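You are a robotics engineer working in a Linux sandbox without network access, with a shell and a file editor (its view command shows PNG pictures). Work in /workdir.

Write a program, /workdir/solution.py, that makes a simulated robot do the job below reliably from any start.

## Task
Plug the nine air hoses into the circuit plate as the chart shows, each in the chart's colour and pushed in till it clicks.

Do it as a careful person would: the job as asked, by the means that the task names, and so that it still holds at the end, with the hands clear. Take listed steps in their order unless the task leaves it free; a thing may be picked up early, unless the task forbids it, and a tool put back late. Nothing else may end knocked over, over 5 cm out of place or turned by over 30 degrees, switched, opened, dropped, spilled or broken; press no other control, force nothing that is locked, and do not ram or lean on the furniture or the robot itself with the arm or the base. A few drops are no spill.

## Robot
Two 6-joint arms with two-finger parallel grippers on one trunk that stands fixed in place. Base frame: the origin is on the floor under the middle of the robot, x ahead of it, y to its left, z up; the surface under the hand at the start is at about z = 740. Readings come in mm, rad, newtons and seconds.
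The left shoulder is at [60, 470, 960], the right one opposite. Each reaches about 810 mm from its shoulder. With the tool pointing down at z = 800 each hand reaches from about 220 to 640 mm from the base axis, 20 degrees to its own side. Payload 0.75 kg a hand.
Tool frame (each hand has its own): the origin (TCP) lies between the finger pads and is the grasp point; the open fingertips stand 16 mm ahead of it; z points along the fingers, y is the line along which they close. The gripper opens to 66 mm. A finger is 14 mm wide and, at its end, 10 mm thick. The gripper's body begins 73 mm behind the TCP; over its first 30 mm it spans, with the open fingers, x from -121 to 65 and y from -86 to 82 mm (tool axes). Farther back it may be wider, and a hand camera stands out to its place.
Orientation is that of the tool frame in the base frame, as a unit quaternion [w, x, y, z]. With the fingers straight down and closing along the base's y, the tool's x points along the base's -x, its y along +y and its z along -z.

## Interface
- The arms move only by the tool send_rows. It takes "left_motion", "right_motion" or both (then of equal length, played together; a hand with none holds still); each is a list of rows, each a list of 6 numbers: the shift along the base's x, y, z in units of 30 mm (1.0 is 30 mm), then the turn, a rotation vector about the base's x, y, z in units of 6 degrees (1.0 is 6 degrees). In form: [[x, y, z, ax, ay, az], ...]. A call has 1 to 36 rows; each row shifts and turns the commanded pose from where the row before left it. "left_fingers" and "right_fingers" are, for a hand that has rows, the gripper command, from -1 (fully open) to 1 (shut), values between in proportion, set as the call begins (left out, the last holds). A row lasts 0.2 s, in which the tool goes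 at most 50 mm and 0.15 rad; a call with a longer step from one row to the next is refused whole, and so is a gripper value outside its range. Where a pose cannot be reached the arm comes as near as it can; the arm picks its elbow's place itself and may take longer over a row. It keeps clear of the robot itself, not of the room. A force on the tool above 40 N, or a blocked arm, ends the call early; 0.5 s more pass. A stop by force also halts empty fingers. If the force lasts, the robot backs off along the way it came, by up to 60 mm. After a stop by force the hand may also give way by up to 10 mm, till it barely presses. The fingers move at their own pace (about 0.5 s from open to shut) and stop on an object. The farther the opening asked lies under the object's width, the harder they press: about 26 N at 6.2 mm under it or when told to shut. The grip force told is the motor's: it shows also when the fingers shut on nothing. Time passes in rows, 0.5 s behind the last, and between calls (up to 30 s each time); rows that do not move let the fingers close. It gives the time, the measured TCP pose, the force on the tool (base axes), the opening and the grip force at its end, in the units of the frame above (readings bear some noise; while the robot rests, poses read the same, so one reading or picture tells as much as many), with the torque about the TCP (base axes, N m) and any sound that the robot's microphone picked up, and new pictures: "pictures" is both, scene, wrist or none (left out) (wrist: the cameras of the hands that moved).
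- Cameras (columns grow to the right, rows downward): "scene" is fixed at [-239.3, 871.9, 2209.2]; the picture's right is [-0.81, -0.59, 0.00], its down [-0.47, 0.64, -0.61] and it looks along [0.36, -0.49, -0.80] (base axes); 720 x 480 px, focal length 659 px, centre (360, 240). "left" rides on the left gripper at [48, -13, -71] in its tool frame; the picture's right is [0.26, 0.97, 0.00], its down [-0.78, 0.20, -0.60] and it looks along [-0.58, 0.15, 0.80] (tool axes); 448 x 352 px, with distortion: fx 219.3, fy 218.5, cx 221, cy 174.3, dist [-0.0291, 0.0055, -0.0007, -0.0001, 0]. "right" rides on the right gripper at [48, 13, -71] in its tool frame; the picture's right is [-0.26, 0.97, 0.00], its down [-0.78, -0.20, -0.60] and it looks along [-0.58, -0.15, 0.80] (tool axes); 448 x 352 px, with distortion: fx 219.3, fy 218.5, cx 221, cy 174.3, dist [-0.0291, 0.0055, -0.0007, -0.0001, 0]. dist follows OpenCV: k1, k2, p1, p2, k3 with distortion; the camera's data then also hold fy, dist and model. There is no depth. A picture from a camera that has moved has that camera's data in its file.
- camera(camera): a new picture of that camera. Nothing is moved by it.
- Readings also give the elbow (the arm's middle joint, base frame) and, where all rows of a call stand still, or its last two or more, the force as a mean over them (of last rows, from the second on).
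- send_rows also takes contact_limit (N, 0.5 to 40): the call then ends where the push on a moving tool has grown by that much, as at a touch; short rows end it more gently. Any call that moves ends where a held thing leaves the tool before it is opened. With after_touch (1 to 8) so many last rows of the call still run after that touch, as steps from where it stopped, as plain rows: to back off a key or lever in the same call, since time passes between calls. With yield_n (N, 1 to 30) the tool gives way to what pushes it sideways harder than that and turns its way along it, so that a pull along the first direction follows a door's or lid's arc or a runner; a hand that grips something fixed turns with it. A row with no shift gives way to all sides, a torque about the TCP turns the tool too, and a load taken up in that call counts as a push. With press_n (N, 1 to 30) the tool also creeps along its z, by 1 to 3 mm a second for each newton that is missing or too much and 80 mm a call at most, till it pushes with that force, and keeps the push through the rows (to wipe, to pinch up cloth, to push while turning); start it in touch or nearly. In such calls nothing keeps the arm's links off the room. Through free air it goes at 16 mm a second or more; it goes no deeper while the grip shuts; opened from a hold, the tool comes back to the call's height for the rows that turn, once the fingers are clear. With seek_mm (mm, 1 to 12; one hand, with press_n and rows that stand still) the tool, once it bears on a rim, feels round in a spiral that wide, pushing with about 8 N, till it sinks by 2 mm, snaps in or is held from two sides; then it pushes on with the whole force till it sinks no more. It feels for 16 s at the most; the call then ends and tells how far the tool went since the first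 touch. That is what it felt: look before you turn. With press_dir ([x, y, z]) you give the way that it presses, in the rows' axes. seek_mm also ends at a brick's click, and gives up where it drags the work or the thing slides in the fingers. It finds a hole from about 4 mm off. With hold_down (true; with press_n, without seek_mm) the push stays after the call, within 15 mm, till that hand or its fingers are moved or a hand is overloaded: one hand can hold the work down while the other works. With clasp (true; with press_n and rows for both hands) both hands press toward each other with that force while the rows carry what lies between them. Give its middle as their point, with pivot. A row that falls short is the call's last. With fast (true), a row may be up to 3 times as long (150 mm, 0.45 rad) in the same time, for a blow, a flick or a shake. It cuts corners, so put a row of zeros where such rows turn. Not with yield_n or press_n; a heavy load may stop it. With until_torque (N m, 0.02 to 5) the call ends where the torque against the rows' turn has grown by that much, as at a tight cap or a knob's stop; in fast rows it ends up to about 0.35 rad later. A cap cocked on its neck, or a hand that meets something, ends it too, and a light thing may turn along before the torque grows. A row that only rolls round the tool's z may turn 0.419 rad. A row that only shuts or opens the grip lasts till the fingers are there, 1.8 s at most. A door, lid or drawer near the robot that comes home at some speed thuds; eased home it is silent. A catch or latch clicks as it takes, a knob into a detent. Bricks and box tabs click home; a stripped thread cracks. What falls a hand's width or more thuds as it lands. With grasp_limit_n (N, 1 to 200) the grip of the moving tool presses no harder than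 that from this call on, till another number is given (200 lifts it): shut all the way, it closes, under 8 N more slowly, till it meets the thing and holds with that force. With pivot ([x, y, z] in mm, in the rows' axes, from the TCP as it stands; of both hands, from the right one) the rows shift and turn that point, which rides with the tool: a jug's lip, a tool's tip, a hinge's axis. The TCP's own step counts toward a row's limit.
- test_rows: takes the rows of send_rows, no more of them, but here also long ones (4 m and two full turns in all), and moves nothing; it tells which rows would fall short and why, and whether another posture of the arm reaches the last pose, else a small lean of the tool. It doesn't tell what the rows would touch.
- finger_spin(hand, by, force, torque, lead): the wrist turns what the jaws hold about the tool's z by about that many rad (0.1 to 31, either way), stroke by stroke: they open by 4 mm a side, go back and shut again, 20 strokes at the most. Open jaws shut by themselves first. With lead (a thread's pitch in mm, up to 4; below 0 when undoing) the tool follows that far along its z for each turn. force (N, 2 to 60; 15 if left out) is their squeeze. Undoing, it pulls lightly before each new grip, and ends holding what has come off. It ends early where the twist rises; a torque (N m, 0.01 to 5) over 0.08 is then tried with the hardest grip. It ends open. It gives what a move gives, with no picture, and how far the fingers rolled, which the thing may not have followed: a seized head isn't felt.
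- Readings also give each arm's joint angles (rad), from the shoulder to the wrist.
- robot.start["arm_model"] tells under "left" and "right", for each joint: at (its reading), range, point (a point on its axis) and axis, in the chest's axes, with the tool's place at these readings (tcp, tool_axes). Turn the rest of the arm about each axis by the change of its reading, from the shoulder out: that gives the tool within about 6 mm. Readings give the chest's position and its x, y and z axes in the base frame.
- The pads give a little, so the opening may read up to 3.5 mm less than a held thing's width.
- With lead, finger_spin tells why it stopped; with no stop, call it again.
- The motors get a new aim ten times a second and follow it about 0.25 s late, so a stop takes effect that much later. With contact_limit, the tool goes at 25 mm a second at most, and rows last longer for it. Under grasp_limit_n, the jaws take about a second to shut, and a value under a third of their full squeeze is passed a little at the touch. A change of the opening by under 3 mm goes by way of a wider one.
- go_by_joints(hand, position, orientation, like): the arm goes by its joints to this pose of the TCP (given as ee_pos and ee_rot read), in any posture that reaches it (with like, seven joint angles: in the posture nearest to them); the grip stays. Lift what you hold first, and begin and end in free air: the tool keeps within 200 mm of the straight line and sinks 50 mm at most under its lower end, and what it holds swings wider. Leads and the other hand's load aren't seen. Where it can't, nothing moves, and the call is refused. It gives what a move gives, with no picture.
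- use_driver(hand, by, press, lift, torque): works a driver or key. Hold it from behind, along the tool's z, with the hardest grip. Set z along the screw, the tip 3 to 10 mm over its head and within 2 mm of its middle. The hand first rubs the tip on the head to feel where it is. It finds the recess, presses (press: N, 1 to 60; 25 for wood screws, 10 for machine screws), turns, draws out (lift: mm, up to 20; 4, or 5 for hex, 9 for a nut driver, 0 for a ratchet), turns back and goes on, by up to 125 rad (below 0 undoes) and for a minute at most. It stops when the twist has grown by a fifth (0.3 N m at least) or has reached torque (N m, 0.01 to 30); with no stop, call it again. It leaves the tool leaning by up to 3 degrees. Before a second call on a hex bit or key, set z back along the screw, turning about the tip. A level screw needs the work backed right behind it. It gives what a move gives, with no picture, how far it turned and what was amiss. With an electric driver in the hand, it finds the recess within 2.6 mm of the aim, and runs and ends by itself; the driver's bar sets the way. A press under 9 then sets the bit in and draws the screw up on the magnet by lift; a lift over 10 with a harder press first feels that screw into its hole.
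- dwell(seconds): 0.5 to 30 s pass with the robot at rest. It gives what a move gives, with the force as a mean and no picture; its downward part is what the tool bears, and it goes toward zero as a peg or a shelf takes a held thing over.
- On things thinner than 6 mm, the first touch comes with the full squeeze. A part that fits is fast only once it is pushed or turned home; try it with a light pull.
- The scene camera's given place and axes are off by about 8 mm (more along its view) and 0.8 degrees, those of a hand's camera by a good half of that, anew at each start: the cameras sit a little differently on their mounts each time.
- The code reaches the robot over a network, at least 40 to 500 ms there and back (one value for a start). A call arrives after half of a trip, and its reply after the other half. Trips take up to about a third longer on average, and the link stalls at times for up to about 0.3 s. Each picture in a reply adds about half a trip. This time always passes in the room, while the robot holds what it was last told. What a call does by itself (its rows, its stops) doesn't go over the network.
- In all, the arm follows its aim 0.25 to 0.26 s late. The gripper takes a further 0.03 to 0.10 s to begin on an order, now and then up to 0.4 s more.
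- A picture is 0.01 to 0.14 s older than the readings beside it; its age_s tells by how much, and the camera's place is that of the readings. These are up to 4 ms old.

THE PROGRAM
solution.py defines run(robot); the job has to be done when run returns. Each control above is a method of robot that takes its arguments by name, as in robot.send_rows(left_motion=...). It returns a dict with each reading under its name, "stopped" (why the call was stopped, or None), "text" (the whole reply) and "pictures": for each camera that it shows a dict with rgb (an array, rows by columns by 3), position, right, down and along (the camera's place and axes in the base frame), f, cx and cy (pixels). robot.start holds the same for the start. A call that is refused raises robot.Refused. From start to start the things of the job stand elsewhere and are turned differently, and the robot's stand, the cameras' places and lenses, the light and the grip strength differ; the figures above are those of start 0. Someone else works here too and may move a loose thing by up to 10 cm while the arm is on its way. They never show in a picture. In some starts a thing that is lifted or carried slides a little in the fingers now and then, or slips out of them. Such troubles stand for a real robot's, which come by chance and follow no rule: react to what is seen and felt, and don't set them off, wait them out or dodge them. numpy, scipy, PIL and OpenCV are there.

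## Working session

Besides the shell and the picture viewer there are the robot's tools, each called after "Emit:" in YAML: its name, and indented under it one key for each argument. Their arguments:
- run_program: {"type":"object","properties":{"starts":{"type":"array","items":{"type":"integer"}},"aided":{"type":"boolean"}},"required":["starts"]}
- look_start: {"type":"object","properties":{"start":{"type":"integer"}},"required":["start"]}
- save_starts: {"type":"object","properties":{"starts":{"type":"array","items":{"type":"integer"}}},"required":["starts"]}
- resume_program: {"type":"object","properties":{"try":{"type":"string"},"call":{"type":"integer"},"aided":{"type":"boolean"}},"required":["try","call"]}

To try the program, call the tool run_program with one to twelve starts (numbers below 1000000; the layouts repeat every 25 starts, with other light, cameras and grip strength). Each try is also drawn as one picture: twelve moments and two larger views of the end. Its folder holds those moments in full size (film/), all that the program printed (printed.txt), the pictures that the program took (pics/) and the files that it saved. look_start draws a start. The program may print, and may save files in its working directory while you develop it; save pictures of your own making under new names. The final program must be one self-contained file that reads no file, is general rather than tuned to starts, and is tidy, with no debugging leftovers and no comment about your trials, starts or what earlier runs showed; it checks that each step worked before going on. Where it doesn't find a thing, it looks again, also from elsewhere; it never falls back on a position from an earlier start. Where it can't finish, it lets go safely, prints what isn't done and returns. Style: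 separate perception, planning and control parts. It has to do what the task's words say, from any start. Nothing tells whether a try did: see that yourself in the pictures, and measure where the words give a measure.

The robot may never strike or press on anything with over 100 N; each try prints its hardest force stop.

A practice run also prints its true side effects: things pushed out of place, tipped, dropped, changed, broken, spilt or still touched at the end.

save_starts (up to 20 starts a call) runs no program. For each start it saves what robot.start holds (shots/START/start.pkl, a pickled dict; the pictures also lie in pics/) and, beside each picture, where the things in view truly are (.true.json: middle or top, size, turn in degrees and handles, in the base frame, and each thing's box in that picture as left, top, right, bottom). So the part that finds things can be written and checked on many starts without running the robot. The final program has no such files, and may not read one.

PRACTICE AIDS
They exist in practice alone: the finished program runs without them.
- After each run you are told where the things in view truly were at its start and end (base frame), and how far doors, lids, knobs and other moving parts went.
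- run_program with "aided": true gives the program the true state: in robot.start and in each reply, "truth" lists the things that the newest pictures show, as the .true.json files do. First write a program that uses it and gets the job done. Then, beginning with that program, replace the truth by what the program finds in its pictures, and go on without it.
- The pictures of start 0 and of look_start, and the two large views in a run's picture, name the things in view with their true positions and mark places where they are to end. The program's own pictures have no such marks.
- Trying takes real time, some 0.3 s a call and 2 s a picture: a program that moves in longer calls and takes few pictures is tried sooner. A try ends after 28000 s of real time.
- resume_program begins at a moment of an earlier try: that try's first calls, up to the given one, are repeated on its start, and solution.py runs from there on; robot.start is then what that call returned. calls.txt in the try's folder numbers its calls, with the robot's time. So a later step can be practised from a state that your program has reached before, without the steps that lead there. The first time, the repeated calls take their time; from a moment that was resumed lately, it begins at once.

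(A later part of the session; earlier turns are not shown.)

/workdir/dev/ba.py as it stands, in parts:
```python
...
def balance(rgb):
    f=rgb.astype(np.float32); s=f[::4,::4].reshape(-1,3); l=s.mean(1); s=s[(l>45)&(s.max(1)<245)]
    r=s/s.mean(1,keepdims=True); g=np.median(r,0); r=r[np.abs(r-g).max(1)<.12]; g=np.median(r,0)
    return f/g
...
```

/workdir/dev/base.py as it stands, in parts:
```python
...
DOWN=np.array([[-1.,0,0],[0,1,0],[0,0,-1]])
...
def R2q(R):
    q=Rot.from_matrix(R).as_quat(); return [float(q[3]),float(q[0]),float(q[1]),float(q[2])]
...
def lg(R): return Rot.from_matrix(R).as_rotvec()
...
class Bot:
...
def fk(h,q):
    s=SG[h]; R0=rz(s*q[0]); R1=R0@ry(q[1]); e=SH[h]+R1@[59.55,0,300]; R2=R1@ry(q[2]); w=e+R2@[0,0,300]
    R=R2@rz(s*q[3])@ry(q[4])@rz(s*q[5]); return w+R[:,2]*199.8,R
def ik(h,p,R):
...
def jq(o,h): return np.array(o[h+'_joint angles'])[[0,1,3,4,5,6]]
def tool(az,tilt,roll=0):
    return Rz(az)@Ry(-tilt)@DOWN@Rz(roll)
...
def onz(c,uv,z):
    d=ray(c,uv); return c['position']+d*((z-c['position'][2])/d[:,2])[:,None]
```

```bash
cd /workdir; export OMP_NUM_THREADS=1 OPENBLAS_NUM_THREADS=1; cat > dev/e5.py <<'EOF'
def run(robot):
    b=Bot(robot); rng=np.random.default_rng(0); out=[]
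    h='right'
    b.r.send_rows(left_motion=[[0,1,0,0,0,0]]*8)
    for p,R in (([400,-60,900],tool(20,48)),([500,-150,900],tool(60,48)),([350,-380,850],DOWN)):
        p=np.array(p,float); q0=ik(h,p,R)[0]
        o=b.r.go_by_joints(hand=h,position=list(p),orientation=R2q(R),like=list(np.insert(q0,2,0))); cmd=(p,R); qc=q0.copy()
        out.append((qc.copy(),o))
        d=np.ones(6)
        for i in range(50):
            d=np.where((rng.random(6)<.2)|((qc-q0)*d>.045),-d,d)
            if i%8!=7: qc=qc+d*rng.choice([.002,.005,.01,.02,.03],6)*[.6,1,1,1,1,1]
            p2,R2=fk(h,qc); row=list((p2-cmd[0])/30)+list(np.degrees(lg(R2@cmd[1].T))/6); cmd=(p2,R2)
            o=b.r.send_rows(right_motion=[[v/2 for v in row]]*2,pictures='none'); out.append((qc.copy(),o))
    pickle.dump(out,open('log.pkl','wb'))
EOF
cat dev/base.py dev/e5.py > solution.py
python3 - <<'EOF'
__name__='x'
exec(open('/workdir/dev/ba.py').read())
for s in range(25):
    d=pickle.load(open(f'shots/{s}/start.pkl','rb')); c=d['pictures']['scene']; f=balance(c['rgb'])
    bl=((f[...,2]-f[...,0]>45)&(f[...,2]-f[...,1]>20)).astype(np.uint8); gr=((f[...,1]-f[...,0]>45)&(f[...,1]-f[...,2]>12)).astype(np.uint8)
    n,l,st,ce=cv2.connectedComponentsWithStats(gr); P=onz(c,ce,792)
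    print(s,[(P[i][:2]-[-45,170]).round().tolist() for i in range(1,n) if 200<P[i,0]<480 and -50<P[i,1]<200 and st[i,4]>20],end='; ')
EOF
```

```text
0 []; 1 [[356.0, -52.0]]; 2 [[350.0, -83.0]]; 3 [[331.0, -48.0]]; 4 []; 5 [[352.0, -49.0]]; 6 [[355.0, -59.0]]; 7 [[399.0, -101.0]]; 8 [[479.0, -102.0]]; 9 [[392.0, -78.0]]; 10 [[406.0, -123.0]]; 11 [[353.0, -53.0]]; 12 [[337.0, -81.0]]; 13 [[411.0, -106.0]]; 14 [[408.0, -61.0]]; 15 [[347.0, -69.0]]; 16 [[361.0, -71.0]]; 17 [[405.0, -94.0]]; 18 [[467.0, -62.0]]; 19 []; 20 [[421.0, -129.0]]; 21 [[362.0, -56.0]]; 22 [[378.0, -67.0]]; 23 [[356.0, -53.0]]; 24 []; 
```

Emit:
run_program:
  starts: [8,20]

```text
start 8: the program ran to its end; ended at 160 s after 154 calls; force stops 0; side effects: none; picture: runs/007_start8/film.png
truly, at the start (base frame, mm): air hose middle [547.0, 321.0, 743.0]; hose plug middle [402.0, 328.0, 747.0], turned -93.0 degrees; hose plug middle [692.0, 313.0, 747.0], turned -93.0 degrees; air hose middle [501.0, 274.0, 743.0]; hose plug middle [356.0, 290.0, 747.0], turned -96.0 degrees; hose plug middle [645.0, 258.0, 747.0], turned -96.0 degrees; air hose middle [490.0, 232.0, 743.0]; hose plug middle [346.0, 246.0, 747.0], turned -96.0 degrees; hose plug middle [635.0, 218.0, 747.0], turned -96.0 degrees; air hose middle [464.0, 198.0, 743.0]; hose plug middle [344.0, 212.0, 747.0], turned -97.0 degrees; hose plug middle [583.0, 184.0, 747.0], turned -97.0 degrees; air hose middle [460.0, 145.0, 743.0]; hose plug middle [340.0, 153.0, 747.0], turned -94.0 degrees; hose plug middle [580.0, 137.0, 747.0], turned -94.0 degrees; air hose middle [452.0, -356.0, 743.0]
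truly, at the end (base frame, mm): air hose middle [547.0, 321.0, 743.0]; hose plug middle [402.0, 328.0, 747.0], turned -93.0 degrees; hose plug middle [692.0, 313.0, 747.0], turned -93.0 degrees; air hose middle [501.0, 274.0, 743.0]; hose plug middle [356.0, 290.0, 747.0], turned -96.0 degrees; hose plug middle [645.0, 258.0, 747.0], turned -96.0 degrees; air hose middle [490.0, 232.0, 743.0]; hose plug middle [346.0, 246.0, 747.0], turned -96.0 degrees; hose plug middle [635.0, 218.0, 747.0], turned -96.0 degrees; air hose middle [464.0, 198.0, 743.0]; hose plug middle [344.0, 212.0, 747.0], turned -97.0 degrees; hose plug middle [583.0, 184.0, 747.0], turned -97.0 degrees; air hose middle [460.0, 145.0, 743.0]; hose plug middle [340.0, 153.0, 747.0], turned -94.0 degrees; hose plug middle [580.0, 137.0, 747.0], turned -94.0 degrees; air hose middle [452.0, -356.0, 743.0]

start 20: the program ran to its end; ended at 198 s after 154 calls; force stops 0; side effects: none; picture: runs/007_start20/film.png
truly, at the start (base frame, mm): air hose middle [580.0, 256.0, 744.0]; hose plug middle [456.0, 324.0, 747.0], turned -129.0 degrees; hose plug middle [720.0, 222.0, 747.0], turned -99.0 degrees; air hose middle [484.0, 272.0, 745.0]; hose plug middle [355.0, 321.0, 747.0], turned -101.0 degrees; hose plug middle [544.0, 163.0, 750.0], turned 179.0 degrees; air hose middle [423.0, 260.0, 746.0]; hose plug middle [282.0, 237.0, 747.0], turned -87.0 degrees; hose plug middle [550.0, 325.0, 748.0], turned -49.0 degrees; air hose middle [495.0, 157.0, 743.0]; hose plug middle [376.0, 149.0, 747.0], turned -94.0 degrees; hose plug middle [613.0, 165.0, 747.0], turned -94.0 degrees; air hose middle [424.0, 155.0, 744.0]; hose plug middle [310.0, 193.0, 747.0],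 turned -111.0 degrees; hose plug middle [537.0, 115.0, 747.0], turned -108.0 degrees; air hose middle [422.0, -393.0, 743.0]
truly, at the end (base frame, mm): air hose middle [580.0, 256.0, 744.0]; hose plug middle [456.0, 324.0, 747.0], turned -129.0 degrees; hose plug middle [720.0, 222.0, 747.0], turned -99.0 degrees; air hose middle [484.0, 272.0, 745.0]; hose plug middle [355.0, 321.0, 747.0], turned -101.0 degrees; hose plug middle [544.0, 163.0, 750.0], turned 179.0 degrees; air hose middle [423.0, 260.0, 746.0]; hose plug middle [282.0, 237.0, 747.0], turned -87.0 degrees; hose plug middle [550.0, 325.0, 748.0], turned -49.0 degrees; air hose middle [495.0, 157.0, 743.0]; hose plug middle [376.0, 149.0, 747.0], turned -94.0 degrees; hose plug middle [613.0, 165.0, 747.0], turned -94.0 degrees; air hose middle [424.0, 155.0, 744.0]; hose plug middle [310.0, 193.0, 747.0], turned -111.0 degrees; hose plug middle [537.0, 115.0, 747.0], turned -108.0 degrees; air hose middle [422.0, -393.0, 743.0]
```

```bash
cd /workdir; ls; ls dev runs; cat dev/base.py; cat dev/e5.py
```

```text
dev
pics
runs
shots
solution.py
start0
v
dev:
D.pkl
ba.py
ba0.pkl
ba1.pkl
ba14.pkl
ba2.pkl
ba20.pkl
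ba8.pkl
base.py
e1.py
e2.py
e3.py
e4.py
e5.py
err.py
err2.py
mont.py

runs:
003_start0
004_start2
005_start2
006_start0
006_start1
006_start14
006_start2
006_start20
006_start8
007_start20
007_start8
import numpy as np, cv2, pickle, time, os
from scipy.spatial.transform import Rotation as Rot
np.set_printoptions(precision=2, suppress=True, linewidth=200)
DOWN=np.array([[-1.,0,0],[0,1,0],[0,0,-1]])
def q2R(q): return Rot.from_quat([q[1],q[2],q[3],q[0]]).as_matrix()
def R2q(R):
    q=Rot.from_matrix(R).as_quat(); return [float(q[3]),float(q[0]),float(q[1]),float(q[2])]
def rv(v): return Rot.from_rotvec(v).as_matrix()
def lg(R): return Rot.from_matrix(R).as_rotvec()
def Rz(d): return rv([0,0,np.radians(d)])
def Ry(d): return rv([0,np.radians(d),0])
def Rx(d): return rv([np.radians(d),0,0])
class Bot:
    def __init__(s,robot):
        s.r=robot; s.last=dict(robot.start); s.log=[robot.start]
        s.cmd={h:s.pose(h) for h in('left','right')}
    def pose(s,h): return np.array(s.last[h+'_ee_pos'],float), q2R(s.last[h+'_ee_rot'])
    def rec(s,o,tag=''):
        s.last.update(o); o=dict(o); o['tag']=tag; o['cmd']=dict(s.cmd); s.log.append(o); return o
    def save(s): pickle.dump(s.log,open('log.pkl','wb'))
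    def rows(s,h,p,R,step=25,astep=0.1,n=None):
        p0,R0=s.cmd[h]; d=np.array(p,float)-p0; w=lg(R@R0.T)
        n=n or int(max(1,np.ceil(np.linalg.norm(d)/step),np.ceil(np.linalg.norm(w)/astep)))
        return [list(d/n/30)+list(np.degrees(w)/n/6) for _ in range(n)]
    def jrows(s,h,p,R,step,astep):
        p0,R0=s.cmd[h]; q0=ik(h,p0,R0)[0]; q1=ik(h,p,R)[0]
        n=int(np.ceil(max(1,np.linalg.norm(p-p0)/step,np.abs(q1-q0).max()/.2)))
        while True:
            P=[fk(h,q0+(q1-q0)*i/n) for i in range(n+1)]
            rows=np.array([list((b[0]-a[0])/30)+list(np.degrees(lg(b[1]@a[1].T))/6) for a,b in zip(P,P[1:])])
            if np.linalg.norm(rows[:,:3],axis=1).max()*30<step*1.1 and np.radians(np.linalg.norm(rows[:,3:],axis=1).max()*6)<astep: return rows.tolist()
            n+=1
    def move(s,h,p,R=None,fing=None,pics='none',step=25,astep=0.1,hold=1,tag='',**kw):
        if R is None: R=s.cmd[h][1]
        rows=(s.jrows(h,p,R,step,astep) if kw.pop('joint',False) else s.rows(h,p,R,step,astep))+[[0]*6]*hold
        while rows:
            a={h+'_motion':rows[:36]}; rows=rows[36:]
            if fing is not None: a[h+'_fingers']=fing
            o=s.r.send_rows(pictures=pics if not rows else 'none',**a,**kw)
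            s.cmd[h]=(np.array(p,float),R)
            o=s.rec(o,tag)
            ex=[k+': '+str(o[k]) for k in o if k not in('stopped','text','t','pictures','truth','tag','cmd','chest position','chest axes') and not k.startswith(('left_','right_')) and 'joints allow' not in k]
            ex=[e for e in ex if not e.startswith('stops so far')]
            if ex: print('   ',ex)
            if o['stopped'] or any('reach' in k for k in ex): s.cmd[h]=s.pose(h); break
        pp,RR=s.pose(h)
        print(len(s.log)-1,tag,h,'t',o['t'],'p',pp,'err',pp-p,'rerr',np.degrees(lg(RR@R.T)),'F',o[h+'_ft_force'],'w',o[h+'_width'],o['stopped'] or '')
        return o
    def joints(s,h,p,R,k=0):
        q=ik(h,p,R); assert q,('no ik',h,p)
        q=q[min(k,len(q)-1)]
        o=s.r.go_by_joints(hand=h,position=[float(v) for v in p],orientation=R2q(R),like=[float(v) for v in np.insert(q,2,0)])
        s.cmd[h]=(np.array(p,float),R); o=s.rec(o,'joints'); pp,RR=s.pose(h)
        print(len(s.log)-1,'joints',h,'t',o['t'],'p',pp,'err',pp-p,'rerr',np.degrees(lg(RR@R.T)),jq(o,h),o['stopped'] or '')
    def cam(s,c,tag=''):
        return s.rec(s.r.camera(camera=c),tag)
SH={'left':np.array([60.,470,960]),'right':np.array([60.,-470,960])}
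SG={'left':-1,'right':1}
def rz(a): c,s=np.cos(a),np.sin(a); return np.array([[c,-s,0],[s,c,0],[0,0,1.]])
def ry(a): c,s=np.cos(a),np.sin(a); return np.array([[c,0,s],[0,1.,0],[-s,0,c]])
LO=np.array([-3.054,-1.815,0.035,-3.054,-1.833,-3.054]); HI=np.array([3.054,1.222,3.107,3.054,2.199,3.054])
def fk(h,q):
    s=SG[h]; R0=rz(s*q[0]); R1=R0@ry(q[1]); e=SH[h]+R1@[59.55,0,300]; R2=R1@ry(q[2]); w=e+R2@[0,0,300]
    R=R2@rz(s*q[3])@ry(q[4])@rz(s*q[5]); return w+R[:,2]*199.8,R
def ik(h,p,R):
    s=SG[h]; w=np.array(p)-R[:,2]*199.8-SH[h]; a0=np.arctan2(w[1],w[0]); r=np.hypot(w[0],w[1]); d=np.linalg.norm(w)
    L1=np.hypot(59.55,300); b=np.arctan2(59.55,300)
    c=(d*d-L1*L1-9e4)/(600*L1)
    if abs(c)>1: return []
    e=np.arccos(c); q2=e+b; q1=np.arctan2(r,w[2])-np.arctan2(300*np.sin(e),L1+300*np.cos(e))-b
    M=(rz(a0)@ry(q1+q2)).T@R; out=[]
    for sg in(1,-1):
        q4=sg*np.arccos(np.clip(M[2,2],-1,1)); q3=np.arctan2(sg*M[1,2],sg*M[0,2]); q5=np.arctan2(sg*M[2,1],-sg*M[2,0])
        q=np.array([s*a0,q1,q2,s*q3,q4,s*q5])
        if (q>LO).all() and (q<HI).all(): out.append(q)
    return out
def jq(o,h): return np.array(o[h+'_joint angles'])[[0,1,3,4,5,6]]
def tool(az,tilt,roll=0):
    return Rz(az)@Ry(-tilt)@DOWN@Rz(roll)
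def proj(c,P):
    P=np.atleast_2d(P)-c['position']; x=P@c['right']; y=P@c['down']; z=P@c['along']; x=x/z; y=y/z
    if 'dist' in c:
        k1,k2,p1,p2,k3=c['dist']; r=x*x+y*y; k=1+k1*r+k2*r*r
        x,y=x*k+2*p1*x*y+p2*(r+2*x*x),y*k+p1*(r+2*y*y)+2*p2*x*y
    return np.c_[c['f']*x+c['cx'],c.get('fy',c['f'])*y+c['cy']]
def ray(c,uv):
    K=np.array([[c['f'],0,c['cx']],[0,c.get('fy',c['f']),c['cy']],[0,0,1]])
    n=cv2.undistortPoints(np.array(uv,float).reshape(-1,1,2),K,np.array(c.get('dist',np.zeros(5)),float)).reshape(-1,2)
    d=n[:,:1]*c['right']+n[:,1:]*c['down']+c['along']; return d/np.linalg.norm(d,axis=1)[:,None]
def onz(c,uv,z):
    d=ray(c,uv); return c['position']+d*((z-c['position'][2])/d[:,2])[:,None]
def run(robot):
    b=Bot(robot); rng=np.random.default_rng(0); out=[]
    h='right'
    b.r.send_rows(left_motion=[[0,1,0,0,0,0]]*8)
    for p,R in (([400,-60,900],tool(20,48)),([500,-150,900],tool(60,48)),([350,-380,850],DOWN)):
        p=np.array(p,float); q0=ik(h,p,R)[0]
        o=b.r.go_by_joints(hand=h,position=list(p),orientation=R2q(R),like=list(np.insert(q0,2,0))); cmd=(p,R); qc=q0.copy()
        out.append((qc.copy(),o))
        d=np.ones(6)
        for i in range(50):
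            d=np.where((rng.random(6)<.2)|((qc-q0)*d>.045),-d,d)
            if i%8!=7: qc=qc+d*rng.choice([.002,.005,.01,.02,.03],6)*[.6,1,1,1,1,1]
            p2,R2=fk(h,qc); row=list((p2-cmd[0])/30)+list(np.degrees(lg(R2@cmd[1].T))/6); cmd=(p2,R2)
            o=b.r.send_rows(right_motion=[[v/2 for v in row]]*2,pictures='none'); out.append((qc.copy(),o))
    pickle.dump(out,open('log.pkl','wb'))
```

```bash
cd /workdir; cat dev/ba.py; cat dev/mont.py; cat dev/err2.py | head -120
```

```text
exec(open('/workdir/dev/base.py').read())
from scipy.optimize import least_squares
PORTS=dict(V1=(0,0),V14=(14,64),V12=(14,-64),V4=(42,24),V2=(42,-24),P1=(-68,42),P2=(-68,0),P3=(-68,-42),S1=(-68,133),S2=(-23,133),A2=(89,175),A1=(89,105),C1=(165,173),C2=(165,59),B2=(107,11),B1=(107,-59),R2=(38,-127),R1=(38,-171))
NAMES=list(PORTS); LAY=np.array([PORTS[n]+(0,) for n in NAMES],float)
def balance(rgb):
    f=rgb.astype(np.float32); s=f[::4,::4].reshape(-1,3); l=s.mean(1); s=s[(l>45)&(s.max(1)<245)]
    r=s/s.mean(1,keepdims=True); g=np.median(r,0); r=r[np.abs(r-g).max(1)<.12]; g=np.median(r,0)
    return f/g
ANG=np.linspace(0,2*np.pi,24,endpoint=False); CIRC=np.c_[np.cos(ANG),np.sin(ANG),0*ANG]
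def draw(polys,c0,h,S=4):
    m=np.zeros(((2*h+1)*S,)*2,np.uint8)
    for poly,v in polys:
        cv2.fillConvexPoly(m,np.round(((cv2.convexHull(poly.astype(np.float32))[:,0]-c0+h+.5)*S-.5)*16).astype(np.int32),v,cv2.LINE_8,4)
    return cv2.resize(m.astype(np.float32)/255,(2*h+1,)*2,interpolation=cv2.INTER_AREA)
def peak(s):
    s=np.nan_to_num(s,posinf=0,neginf=0); y,x=np.unravel_index(s.argmax(),s.shape); d=[0,0]
    if 0<x<s.shape[1]-1: d[0]=.5*(s[y,x-1]-s[y,x+1])/(s[y,x-1]-2*s[y,x]+s[y,x+1]-1e-9)
    if 0<y<s.shape[0]-1: d[1]=.5*(s[y-1,x]-s[y+1,x])/(s[y-1,x]-2*s[y,x]+s[y+1,x]-1e-9)
    return np.array([x+d[0],y+d[1]]),s[y,x]
def ncc(F,T,W,c,r):
    h=T.shape[0]//2; n=2*(h+r)+1
    win=cv2.getRectSubPix(F,(n,n),(float(c[0]),float(c[1])))
    W=W/W.sum(); T0=T-(T*W).sum(); T0=T0/np.sqrt((T0*T0*W).sum())
    cc=lambda a,k: cv2.matchTemplate(a,k.astype(np.float32),cv2.TM_CCORR)
    m=cc(win,W); v=cc(win*win,W)-m*m; cov=cc(win,T0*W)
    return cov,np.sqrt(np.maximum(v,1e-6))
def find_port(F,c,P,r):
    if (P-c['position'])@c['along']<40: return None
    c0=proj(c,P)[0]; top=proj(c,P+8*CIRC); bot=proj(c,P+8*CIRC-[0,0,6.5]); allp=np.vstack([top,bot])
    if not(4<c0[0]<443 and 4<c0[1]<347): return None
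    h=int(np.abs(allp-c0).max()*1.3+3)
    if h>60: return None
    T=cv2.GaussianBlur(draw([(allp,200),(top,255),(proj(c,P+3.9*CIRC+[0,0,.3]),0)],c0,h),(0,0),.8)
    W=draw([(np.vstack([proj(c,P+10.5*CIRC+[0,0,1.5]),proj(c,P+10.5*CIRC-[0,0,8])]),255)],c0,h)
    cov,sd=ncc(F['y'],T,W,c0,r); xy,s=peak(cov/np.sqrt(sd**2+3**2)); uv=c0+xy-r
    T=cv2.GaussianBlur(draw([(top,255),(proj(c,P+3.2*CIRC+[0,0,.3]),0)],c0,h),(0,0),.8)
    W=draw([(proj(c,P+6*CIRC),255)],c0,h)
    cov,sd=ncc(F['l'],T,W,uv,2); xy,s2=peak(cov/np.sqrt(sd**2+3**2)); uv2=uv+xy-2
    return uv,s,uv2,s2
def feats(c):
    f=balance(c['rgb']); return dict(y=np.ascontiguousarray(np.clip((f[...,0]+f[...,1])/2-f[...,2],0,None)),l=np.ascontiguousarray(f[...,:2].mean(2)))
def moved(c,tcp,x):
    R=rv(x[:3]); d=dict(c); d['position']=tcp+R@(c['position']-tcp)+x[3:6]
    for k in('right','down','along'): d[k]=R@c[k]
    return d
def blobs(F):
    m=(F['y']>np.maximum(14,.2*F['l'])).astype(np.uint8); m=cv2.morphologyEx(m,cv2.MORPH_CLOSE,np.ones((3,3)))
    n,lab,st,ce=cv2.connectedComponentsWithStats(m)
    return [(ce[i],st[i,4]) for i in range(1,n) if st[i,4]>15]
def views(path):
    L=pickle.load(open(path,'rb')); V=[]
    for i,o in enumerate(L):
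        for h in('left','right'):
            if h in o.get('pictures',{}):
                c=o['pictures'][h]; V.append(dict(i=i,h=h,c=c,tcp=np.array(o[h+'_ee_pos']),R=q2R(o[h+'_ee_rot']),q=jq(o,h),F=feats(c),x=np.zeros(6)))
    return V
def coarse(v,PW,rng=8):
    B=blobs(v['F']); c=v['c']
    if len(B)<3: return 0
    U=np.array([b[0] for b in B]); best=(-1,None)
    for w in np.radians(np.stack(np.meshgrid(*[np.arange(-rng,rng+.1,1.6)]*3),-1).reshape(-1,3)):
        cc=moved(c,v['tcp'],np.r_[w,0,0,0]); z=(PW-cc['position'])@cc['along']; ok=z>50
        if ok.sum()<2: continue
        uv=proj(cc,PW[ok]-[0,0,2]); d=np.linalg.norm(uv[:,None]-U[None],axis=2).min(1)*z[ok]/219
        s=np.exp(-d**2/50).sum()
        if s>best[0]: best=(s,w)
    if best[1] is not None: v['x']=np.r_[best[1],0,0,0]
    return best[0]
def observe(v,PW,r):
    c=moved(v['c'],v['tcp'],v['x']); obs=[]
    for k,P in enumerate(PW):
        d=np.linalg.norm(P-c['position'])
        if d>400 or (c['position'][2]-P[2])/d<.28: continue
        f=find_port(v['F'],c,P,int(r*219/d+2))
        if f and f[1]>.72 and f[3]>.6 and np.linalg.norm(f[0]-f[2])<1.8: obs.append((k,f[2],f[0]))
    v['obs']=obs
def solve(V,PW,free,sig=3):
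    V=[v for v in V if len(v['obs'])>=3]; n=len(V)
    def res(x):
        P=PW+x[6*n:].reshape(-1,3); r=[x[6*n:]/free]
        for j,v in enumerate(V):
            xx=x[6*j:6*j+6]; c=moved(v['c'],v['tcp'],xx)
            r+=[(proj(c,P[[o[0] for o in v['obs']]])-[o[1] for o in v['obs']]).ravel()/.4,xx[:3]/.08,xx[3:]/sig]
        return np.concatenate(r)
    x0=np.r_[np.concatenate([v['x'] for v in V]),np.zeros(PW.size)]
    s=least_squares(res,x0,loss='soft_l1',f_scale=2,x_scale=np.r_[np.tile([.01]*3+[1]*3,n),np.ones(PW.size)],max_nfev=12)
    for j,v in enumerate(V): v['x']=s.x[6*j:6*j+6]
    return PW+s.x[6*n:].reshape(-1,3),np.median(np.abs(s.fun))*.4
def plate(V):
    pts=[]
    for v in V:
        if v['c']['along'][2]<-.7:
            for uv,a in blobs(v['F']):
                P=onz(v['c'],uv,788)[0]; d=np.linalg.norm(P-v['c']['position'])
                if 100<a*(d/219)**2<450 and d<400: pts.append(P[:2])
    pts=np.array(pts); G=np.zeros((700,900),np.float32)
    for p in pts:
        if 100<p[0]<799 and -450<p[1]<449: G[int(p[0]-100),int(p[1]+450)]+=1
    G=np.sqrt(cv2.GaussianBlur(G,(0,0),7)); best=(0,)
    for a in range(-14,15,2):
        Q=(LAY@Rz(a).T).astype(int)
        S=sum(G[180+q[0]:380+q[0],300+q[1]:500+q[1]] for q in Q); i,j=np.unravel_index(S.argmax(),S.shape)
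        if S.max()>best[0]: best=(S.max(),a,280+i,-150+j)
    return LAY@Rz(best[1]).T+[best[2],best[3],790]
if __name__=='__main__':
    import sys
    for s in sys.argv[1:]:
        V=views(f'/workdir/runs/006_start{s}/log.pkl'); PW=plate(V)
        for v in V: coarse(v,PW); observe(v,PW,7)
        PW,e=solve(V,PW,8)
        for v in V:
            if len(v['obs'])<4: coarse(v,PW)
            observe(v,PW,4)
        PW,e=solve(V,PW,30)
        for v in V: observe(v,PW,3)
        PW,e=solve(V,PW,30)
        print(s,e,[len(v['obs']) for v in V],np.bincount([o[0] for v in V for o in v['obs']],minlength=18))
        for v in V: v.pop('F')
        pickle.dump((V,PW),open(f'/workdir/dev/ba{s}.pkl','wb'))
import sys,cv2,numpy as np
def mont(files,out,cols=3,scale=1.0,rot=False,labels=None,crop=None):
    ims=[]
    for i,f in enumerate(files):
        im=cv2.imread(f) if isinstance(f,str) else f
        if crop: im=im[crop[1]:crop[3],crop[0]:crop[2]]
        if rot: im=im[::-1,::-1]
        im=cv2.resize(np.ascontiguousarray(im),None,fx=scale,fy=scale,interpolation=cv2.INTER_CUBIC if scale>1 else cv2.INTER_AREA)
        cv2.putText(im,labels[i] if labels else (f.split('/')[-1][:-4] if isinstance(f,str) else str(i)),(4,16),0,.5,(0,255,255),1)
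        ims.append(im)
    h=max(i.shape[0] for i in ims); w=max(i.shape[1] for i in ims)
    rows=(len(ims)+cols-1)//cols
    M=np.zeros((rows*h,cols*w,3),np.uint8)
    for i,im in enumerate(ims): M[i//cols*h:i//cols*h+im.shape[0],i%cols*w:i%cols*w+im.shape[1]]=im
    cv2.imwrite(out,M)
if __name__=='__main__':
    mont(sys.argv[4:],'/workdir/v/m.png',int(sys.argv[1]),float(sys.argv[2]),sys.argv[3]=='r')
exec(open('/workdir/dev/base.py').read())
from scipy.optimize import least_squares
D=pickle.load(open('dev/D.pkl','rb'))
def jac(h,q):
    p,R=fk(h,q); J=np.zeros((6,6))
    for j in range(6):
        e=np.zeros(6); e[j]=1e-5; p2,R2=fk(h,q+e); J[:3,j]=lg(R2@R.T)/1e-5; J[3:,j]=(p2-p)/1e-5
    return J
for d in D: d['J']=jac(d['h'],d['q'])
for s in (0,1,2,8,14,20):
  E=[d for d in D if d['s']==s]
  for mode in ('joint','jointrot+pos','joint+tool'):
    def res(x,raw=False):
        r=[]
        for d in E:
            k=4+18*(d['h']=='right'); dq=x[k:k+6]; m=x[k+6:k+12]; dq2=x[k+12:k+18]
            e=d['J']@dq
            if mode=='jointrot+pos': e[3:]=(d['J']@dq2)[3:]
            e[:3]+=d['R']@m[:3]; e[3:]+=d['R']@m[3:]
            e[2]-=x[3]; e[3:]-=x[:3]+np.cross([0,0,x[3]],d['tcp']-d['org'])
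            r.append((e-d['x'])/([.002]*3+[.5]*3))
        if raw: return np.array(r)*([.115]*3+[.5]*3)
        pr=[x[:3]/[30,30,5],x[3:4]/.1]
        for k in(4,22): pr+=[x[k:k+6]/.03,x[k+6:k+9]/.007,x[k+9:k+12]/(3 if mode!='joint+tool' else 15),x[k+12:k+18]/.03]
        return np.concatenate(r+pr)
    r=least_squares(res,np.zeros(40),x_scale='jac'); x=r.x
    print(s,mode,'rms',np.sqrt((res(x,True)**2).mean(0)),'plate',x[:3].round(1),np.degrees(x[3]).round(2))
    if mode!='joint+tool':
      for k in(4,22): print('     dq',np.degrees(x[k:k+6]).round(1),'mount',np.degrees(x[k+6:k+9]).round(1),x[k+9:k+12].round(1),np.degrees(x[k+12:k+18]).round(1) if mode!='joint' else '')
```

View /workdir/start0/pics/000_scene.png

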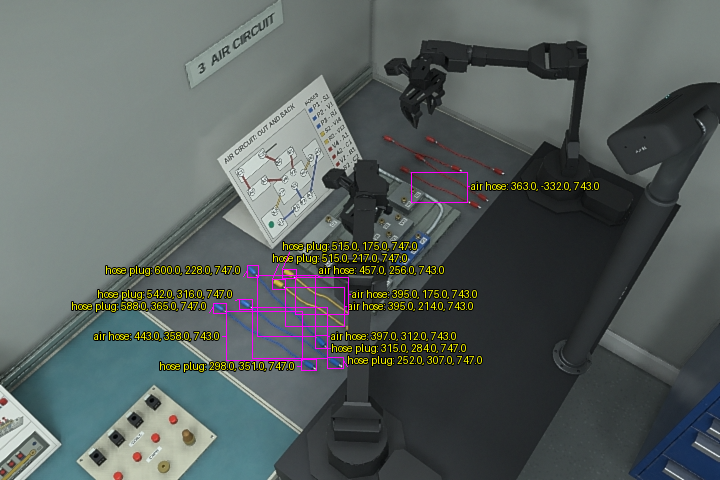

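```bash
cd /workdir; ls runs/004_start2/pics runs/005_start2/pics runs/006_start0/pics | head -150; cat dev/e2.py dev/e3.py dev/e4.py
```

```text
runs/004_start2/pics:
000_left.json
000_left.png
000_right.json
000_right.png
000_scene.json
000_scene.png
002_right.json
002_right.png
005_right.json
005_right.png
008_right.json
008_right.png
009_left.json
009_left.png
012_right.json
012_right.png
014_right.json
014_right.png
015_right.json
015_right.png
018_left.json
018_left.png
019_left.json
019_left.png
021_left.json
021_left.png
021_scene.json
021_scene.png

runs/005_start2/pics:
022_left.json
022_left.png
022_scene.json
022_scene.png
032_left.json
032_left.png
034_left.json
034_left.png
035_left.json
035_left.png
035_scene.json
035_scene.png
036_left.json
036_left.png
036_scene.json
036_scene.png
037_right.json
037_right.png
038_left.json
038_left.png
038_scene.json
038_scene.png
039_right.json
039_right.png
040_left.json
040_left.png
040_scene.json
040_scene.png
041_right.json
041_right.png
042_left.json
042_left.png
042_scene.json
042_scene.png
043_right.json
043_right.png

runs/006_start0/pics:
000_left.json
000_left.png
000_right.json
000_right.png
000_scene.json
000_scene.png
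002_left.json
002_left.png
003_left.json
003_left.png
004_left.json
004_left.png
006_left.json
006_left.png
007_left.json
007_left.png
008_left.json
008_left.png
010_left.json
010_left.png
011_left.json
011_left.png
012_left.json
012_left.png
014_left.json
014_left.png
015_left.json
015_left.png
016_left.json
016_left.png
018_left.json
018_left.png
019_left.json
019_left.png
020_left.json
020_left.png
022_left.json
022_left.png
023_left.json
023_left.png
024_left.json
024_left.png
027_right.json
027_right.png
028_right.json
028_right.png
030_right.json
030_right.png
031_right.json
031_right.png
032_right.json
032_right.png
034_right.json
034_right.png
035_right.json
035_right.png
036_right.json
036_right.png
038_right.json
038_right.png
039_right.json
039_right.png
040_right.json
040_right.png
042_right.json
042_right.png
043_right.json
043_right.png
044_right.json
044_right.png
046_right.json
046_right.png
047_right.json
047_right.png
049_right.json
049_right.png
050_right.json
050_right.png
def run(robot):
    b=Bot(robot)
    try: go(b)
    finally: b.save()
def go(b):
    b.move('left',[380,100,980],DOWN,fing=-1)
    b.move('right',[380,-110,1040],Rx(80)@Rz(90)@DOWN,pics='wrist',fing=-1)
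    b.move('left',[380,100,980],Rz(-90)@DOWN,fing=-1); b.cam('right')
    b.move('left',[380,100,980],Rz(-90)@DOWN,fing=1); b.cam('right'); b.cam('left')
    b.move('left',[380,100,980],Rz(90)@DOWN,fing=1); b.cam('right')
    b.move('left',[380,100,980],DOWN,fing=1); b.cam('right')
    b.move('right',[380,-10,1000],Rx(80)@Rz(90)@DOWN,pics='wrist',fing=-1)
    b.move('right',[380,-30,940],Rx(80)@Rz(90)@DOWN,fing=-1)
    b.move('left',[300,167,800],DOWN,fing=0,pics='wrist')
    b.move('left',[300,167,770],DOWN,fing=0,pics='wrist')
    b.move('left',[300,167,760],DOWN,fing=0,pics='both',step=5)
def run(robot):
    b=Bot(robot)
    try: go(b)
    finally: b.save()
def go(b):
    p,R=b.cmd['left']
    for k in range(7):
        b.move('left',p+[0,-3,-4*(k+1)],R,step=2,hold=2)
    b.cam('left')
    b.move('left',p+[0,-3,-16],R,step=2,hold=2)
    o=b.move('left',p+[0,-3,-16],R,fing=1,hold=4,pics='wrist'); print(o['left_grip_force'])
    b.move('left',p+[0,-3,60],R,hold=2,pics='both',step=10)
    b.move('left',p+[50,-3,160],R,hold=2,pics='both',step=10); b.cam('right')
    b.move('left',p+[100,-3,280],R,hold=2,pics='both',step=10); b.cam('right')
    b.move('left',p+[100,-3,280],Ry(-45)@R,hold=2,pics='both',step=10); b.cam('right')
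    b.move('left',p+[100,-3,280],Ry(30)@R,hold=2,pics='both',step=10); b.cam('right')
def run(robot):
    b=Bot(robot)
    try: go(b)
    finally: b.save()
POSES=[((330,100,930),0,0),((330,20,900),-20,0),((400,60,900),0,0),((380,0,870),-45,10),((300,-40,880),-60,0),((320,-60,870),-20,25),((360,-60,850),-50,30),
((380,-40,850),-25,48),((330,0,850),-20,48),((320,60,850),0,45),((300,0,930),-50,20),((400,60,850),-85,45),((330,40,850),-95,48),((350,120,900),-90,0),((350,120,900),0,-25),((350,280,900),0,-20),((350,280,830),0,-38),((450,300,930),0,-10)]
def go(b):
    t0=time.time()
    for h,o,s in(('left','right',1),('right','left',-1)):
        b.move(o,np.array([330,-s*400,1000]),DOWN,step=40,astep=.14,joint=True)
        for p,az,t in POSES:
            p=np.array([p[0],s*p[1]-(40 if s<0 else 0),p[2]]); R=tool(s*az,t)
            if not ik(h,p,R): print('skip',p); continue
            b.move(h,p,R,fing=-1,step=40,astep=.14,hold=2,pics='wrist',joint=True)
    print(t0,time.time()-t0)
```

```bash
cd /workdir; export OMP_NUM_THREADS=1; cat > dev/play.py <<'E'
exec(open('/workdir/dev/base.py').read())
import matplotlib
E
python3 -c "import matplotlib; print(matplotlib.__version__)"; cat > dev/play.py <<'E'
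exec(open('/workdir/dev/base.py').read())
L=pickle.load(open('runs/007_start8/log.pkl','rb'))
for i,(qc,o) in enumerate(L[:52]):
    q=jq(o,'right'); print(i,o['t'],((qc-L[0][0])*1e3).round().astype(int),((q-L[0][0])*1e3).round().astype(int),((q-qc)*1e3).round().astype(int),o['right_ft_force'])
E
python3 dev/play.py
```

```text
0 4.3 [0 0 0 0 0 0] [ 1  7 -2  7  6  1] [ 1  7 -2  7  6  1] [0.4, 0.7, 3.1]
1 5.2 [  6  20 -30 -20  20  10] [  3  26 -17  -7  18  -3] [ -3   6  13  13  -2 -13] [-3.1, -6.0, 1.2]
2 6.2 [ 24  22 -28 -50  18  20] [ 20  26 -19 -45  18  22] [-4  4  9  5  0  2] [-1.3, -2.1, 2.4]
3 7.2 [ 27  42 -48 -45   8  50] [ 24  47 -31 -47   9  49] [-3  5 17 -2  1 -1] [-3.7, -5.7, 1.6]
4 8.2 [ 33  62 -18 -35   3  45] [ 32  66 -21 -28   6  35] [ -1   4  -3   7   3 -10] [-0.3, 1.5, 2.6]
5 9.3 [ 45  52  -8 -30 -17  40] [ 45  66  -7 -24 -15  34] [ 0 14  1  6  2 -6] [0.3, 1.5, -0.2]
6 10.2 [ 48  47  12 -60 -19  38] [ 46  66  11 -54 -21  34] [-2 19 -1  6 -2 -4] [2.5, 3.0, -1.0]
7 11.3 [ 42  57  42 -58 -49  40] [ 46  66  42 -57 -43  39] [ 4  9  0  1  6 -1] [0.6, 2.8, 1.3]
8 12.3 [ 42  57  42 -58 -49  40] [ 43  66  42 -47 -47  29] [  1   9   0  11   2 -11] [-0.8, 2.6, 0.8]
9 13.3 [ 43  47  72 -38 -44  70] [ 43  66  68 -31 -43  63] [ 0 19 -4  7  1 -7] [2.2, 3.7, -1.8]
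10 14.3 [ 44  37  67 -18 -24  50] [ 43  65  73 -14 -33  46] [-1 28  6  4 -9 -4] [3.1, 4.4, -4.7]
11 15.3 [46 67 65 12  6 80] [45 70 73 18  2 69] [  0   3   8   6  -4 -11] [-1.3, -1.6, 2.0]
12 16.2 [28 37 63 42 36 75] [29 68 72 42 30 76] [ 2 31  9  0 -6  1] [0.7, 1.9, -3.5]
13 17.2 [22 35 33 22 41 73] [24 65 47 27 39 69] [ 3 30 14  5 -2 -4] [-0.1, -1.3, -3.9]
14 18.2 [ 10  30  28  32  71 103] [ 13  63  40  35  68 102] [ 4 33 12  3 -3 -1] [0.3, 0.2, -5.6]
15 19.2 [-2 25 -2 42 41 93] [-3 54 14 49 40 84] [ 0 29 16  7 -1 -9] [-0.5, 0.7, -4.6]
16 20.2 [-2 25 -2 42 41 93] [-3 54 14 49 40 84] [ 0 29 16  7 -1 -9] [0.9, 0.3, -4.0]
17 21.2 [-20  15  -4  72  11  95] [-20  45  11  79  12  88] [ 1 30 15  7  1 -7] [0.3, 2.0, -3.7]
18 22.1 [-23  -5 -14  67 -19  75] [-20  26   2  68 -15  79] [ 4 31 16  1  4  4] [0.4, 1.5, -3.5]
19 23.1 [-26   5 -24  97 -39  55] [-22  26  -7  98 -36  53] [ 5 21 17  1  3 -2] [-1.5, -2.0, -2.3]
20 24.1 [-32  35 -44  92 -41  53] [-29  40 -28  93 -43  56] [ 4  5 16  1 -2  3] [-3.1, -6.4, 1.4]
21 25.1 [-44  65 -74  87 -51  51] [-41  70 -57  91 -49  49] [ 4  5 17  4  2 -2] [-3.4, -5.3, 1.2]
22 26.1 [-56  55 -54  85 -31  41] [-53  70 -52  84 -33  42] [ 4 15  2 -1 -2  1] [2.1, 2.7, -0.1]
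23 27.1 [-44  85 -44  75 -61  36] [-48  87 -40  75 -63  37] [-3  2  4  0 -2  1] [-0.8, 1.2, 1.9]
24 28.0 [-44  85 -44  75 -61  36] [-48  89 -38  75 -63  35] [-3  4  6  0 -2 -1] [-0.5, -0.5, 2.4]
25 29.1 [-32  65 -49  77 -56  41] [-37  89 -38  82 -59  34] [-4 24 11  5 -3 -7] [0.8, 1.9, -2.3]
26 30.1 [-26  63 -47  75 -51  11] [-31  89 -38  86 -56   1] [ -4  26   9  11  -5 -10] [0.8, 1.0, -3.4]
27 31.2 [-25  53 -67  65 -31  -9] [-29  84 -50  79 -35 -19] [ -4  31  17  14  -4 -10] [1.2, -0.4, -3.6]
28 32.2 [-31  51 -62  35 -29 -39] [-29  82 -52  48 -26 -45] [ 2 31 10 13  3 -6] [0.4, 1.8, -3.6]
29 33.2 [-37  21 -60  30 -19 -34] [-36  52 -52  35 -22 -36] [ 1 31  8  5 -3 -2] [3.1, 4.4, -3.9]
30 34.1 [-55   1 -55  10  11 -54] [-53  30 -52  21   9 -62] [ 2 29  3 11 -2 -8] [3.9, 5.6, -4.1]
31 35.1 [-49  -1 -25   0  13 -52] [-51  30 -26   2  12 -50] [-2 31 -1  2 -1  2] [3.2, 5.6, -2.9]
32 36.1 [-49  -1 -25   0  13 -52] [-51  28 -26   2  12 -52] [-2 29 -1  2 -1  0] [3.4, 5.1, -3.9]
33 37.1 [-43 -31 -27 -10  18 -22] [-44   0 -26  -5  18 -26] [-1 31  1  5  0 -4] [4.2, 6.4, -2.6]
34 38.1 [-25 -33 -37 -20  16 -12] [-24  -2 -24 -10  18 -17] [ 1 31 13 10  2 -5] [0.7, 0.2, -3.6]
35 39.1 [-19 -63 -17 -30   6 -10] [-18 -26 -23 -22  12 -10] [ 1 37 -6  8  6  0] [3.5, 6.8, -2.9]
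36 40.3 [-16 -58  13 -32   1  -5] [-18 -28  14 -33  -1  -3] [-2 30  1 -1 -2  2] [3.5, 4.4, -2.8]
37 41.2 [  2 -56  43  -2  -1   5] [  3 -28  35   6   4  -3] [ 1 28 -8  8  5 -8] [2.9, 5.8, -1.8]
38 42.2 [ 20 -36  38   3 -21   0] [ 20 -28  39   7 -14   1] [0 8 1 4 7 1] [-0.3, -0.8, 1.7]
39 43.2 [ 21 -56  36  -7  -1  -5] [ 20 -28  39   6  -5 -12] [-1 28  3 13 -4 -7] [1.8, 3.1, -3.2]
40 44.2 [ 21 -56  36  -7  -1  -5] [ 20 -28  39   6  -5 -12] [-1 28  3 13 -4 -7] [1.3, 1.8, -2.5]
41 45.2 [ 20 -54  31 -17  19 -25] [ 20 -28  39 -10  18 -33] [ 0 26  8  7 -1 -8] [0.9, -0.6, -2.3]
42 46.2 [ 38 -24  26 -27  49 -35] [ 32 -21  39 -14  46 -50] [ -6   3  13  13  -3 -15] [-2.0, -5.5, 0.3]
43 47.2 [ 56 -26  46 -37  39 -40] [ 53 -19  51 -38  40 -40] [-3  7  5 -1  1  0] [1.1, 2.1, 1.8]
44 48.2 [ 44 -36  16 -47  69 -42] [ 45 -19  32 -38  63 -52] [  1  17  16   9  -6 -10] [-1.4, -1.6, -2.1]
45 49.2 [ 45 -46  36 -17  67 -62] [ 45 -19  33 -12  68 -67] [ 0 27 -3  5  1 -5] [1.5, 4.5, -2.3]
46 50.1 [ 39 -26  66 -15  37 -52] [ 43 -19  66 -14  42 -52] [4 7 0 1 5 0] [1.0, 2.0, 1.7]
47 51.1 [ 33   4  36 -20  42 -22] [ 36   7  54 -14  40 -33] [  3   3  18   6  -2 -11] [-3.2, -5.3, 1.3]
48 52.1 [ 33   4  36 -20  42 -22] [ 36   7  53 -14  40 -33] [  3   3  17   6  -2 -11] [-2.2, -4.9, 1.3]
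49 53.1 [ 34  14   6 -25  47  -2] [ 36  19  25 -22  44  -6] [ 2  5 19  3 -3 -4] [-1.9, -4.9, 1.5]
50 54.1 [ 31  34   4 -35  42 -22] [ 32  38  21 -33  40 -22] [ 1  4 17  2 -2  0] [-3.8, -4.4, 1.6]
51 57.5 [ -580     4    -7  2366  -109 -3195] [ -575    33     5  2344  -108 -3176] [  5  29  11 -22   1  19] [0.7, -0.3, -4.1]Traceback (most recent call last):
  File "<string>", line 1, in <module>
    import matplotlib; print(matplotlib.__version__)
    ^^^^^^^^^^^^^^^^^
ModuleNotFoundError: No module named 'matplotlib'
```

```bash
cd /workdir; python3 dev/mont.py 3 1 r runs/005_start2/pics/{034_left,036_left,038_left,039_right,040_left,041_right}.png; cp v/m.png v/a.png; python3 dev/mont.py 3 1 r runs/006_start0/pics/{002_left,004_left,011_left,012_left,020_left,023_left}.png
```

```text
(no output)
```

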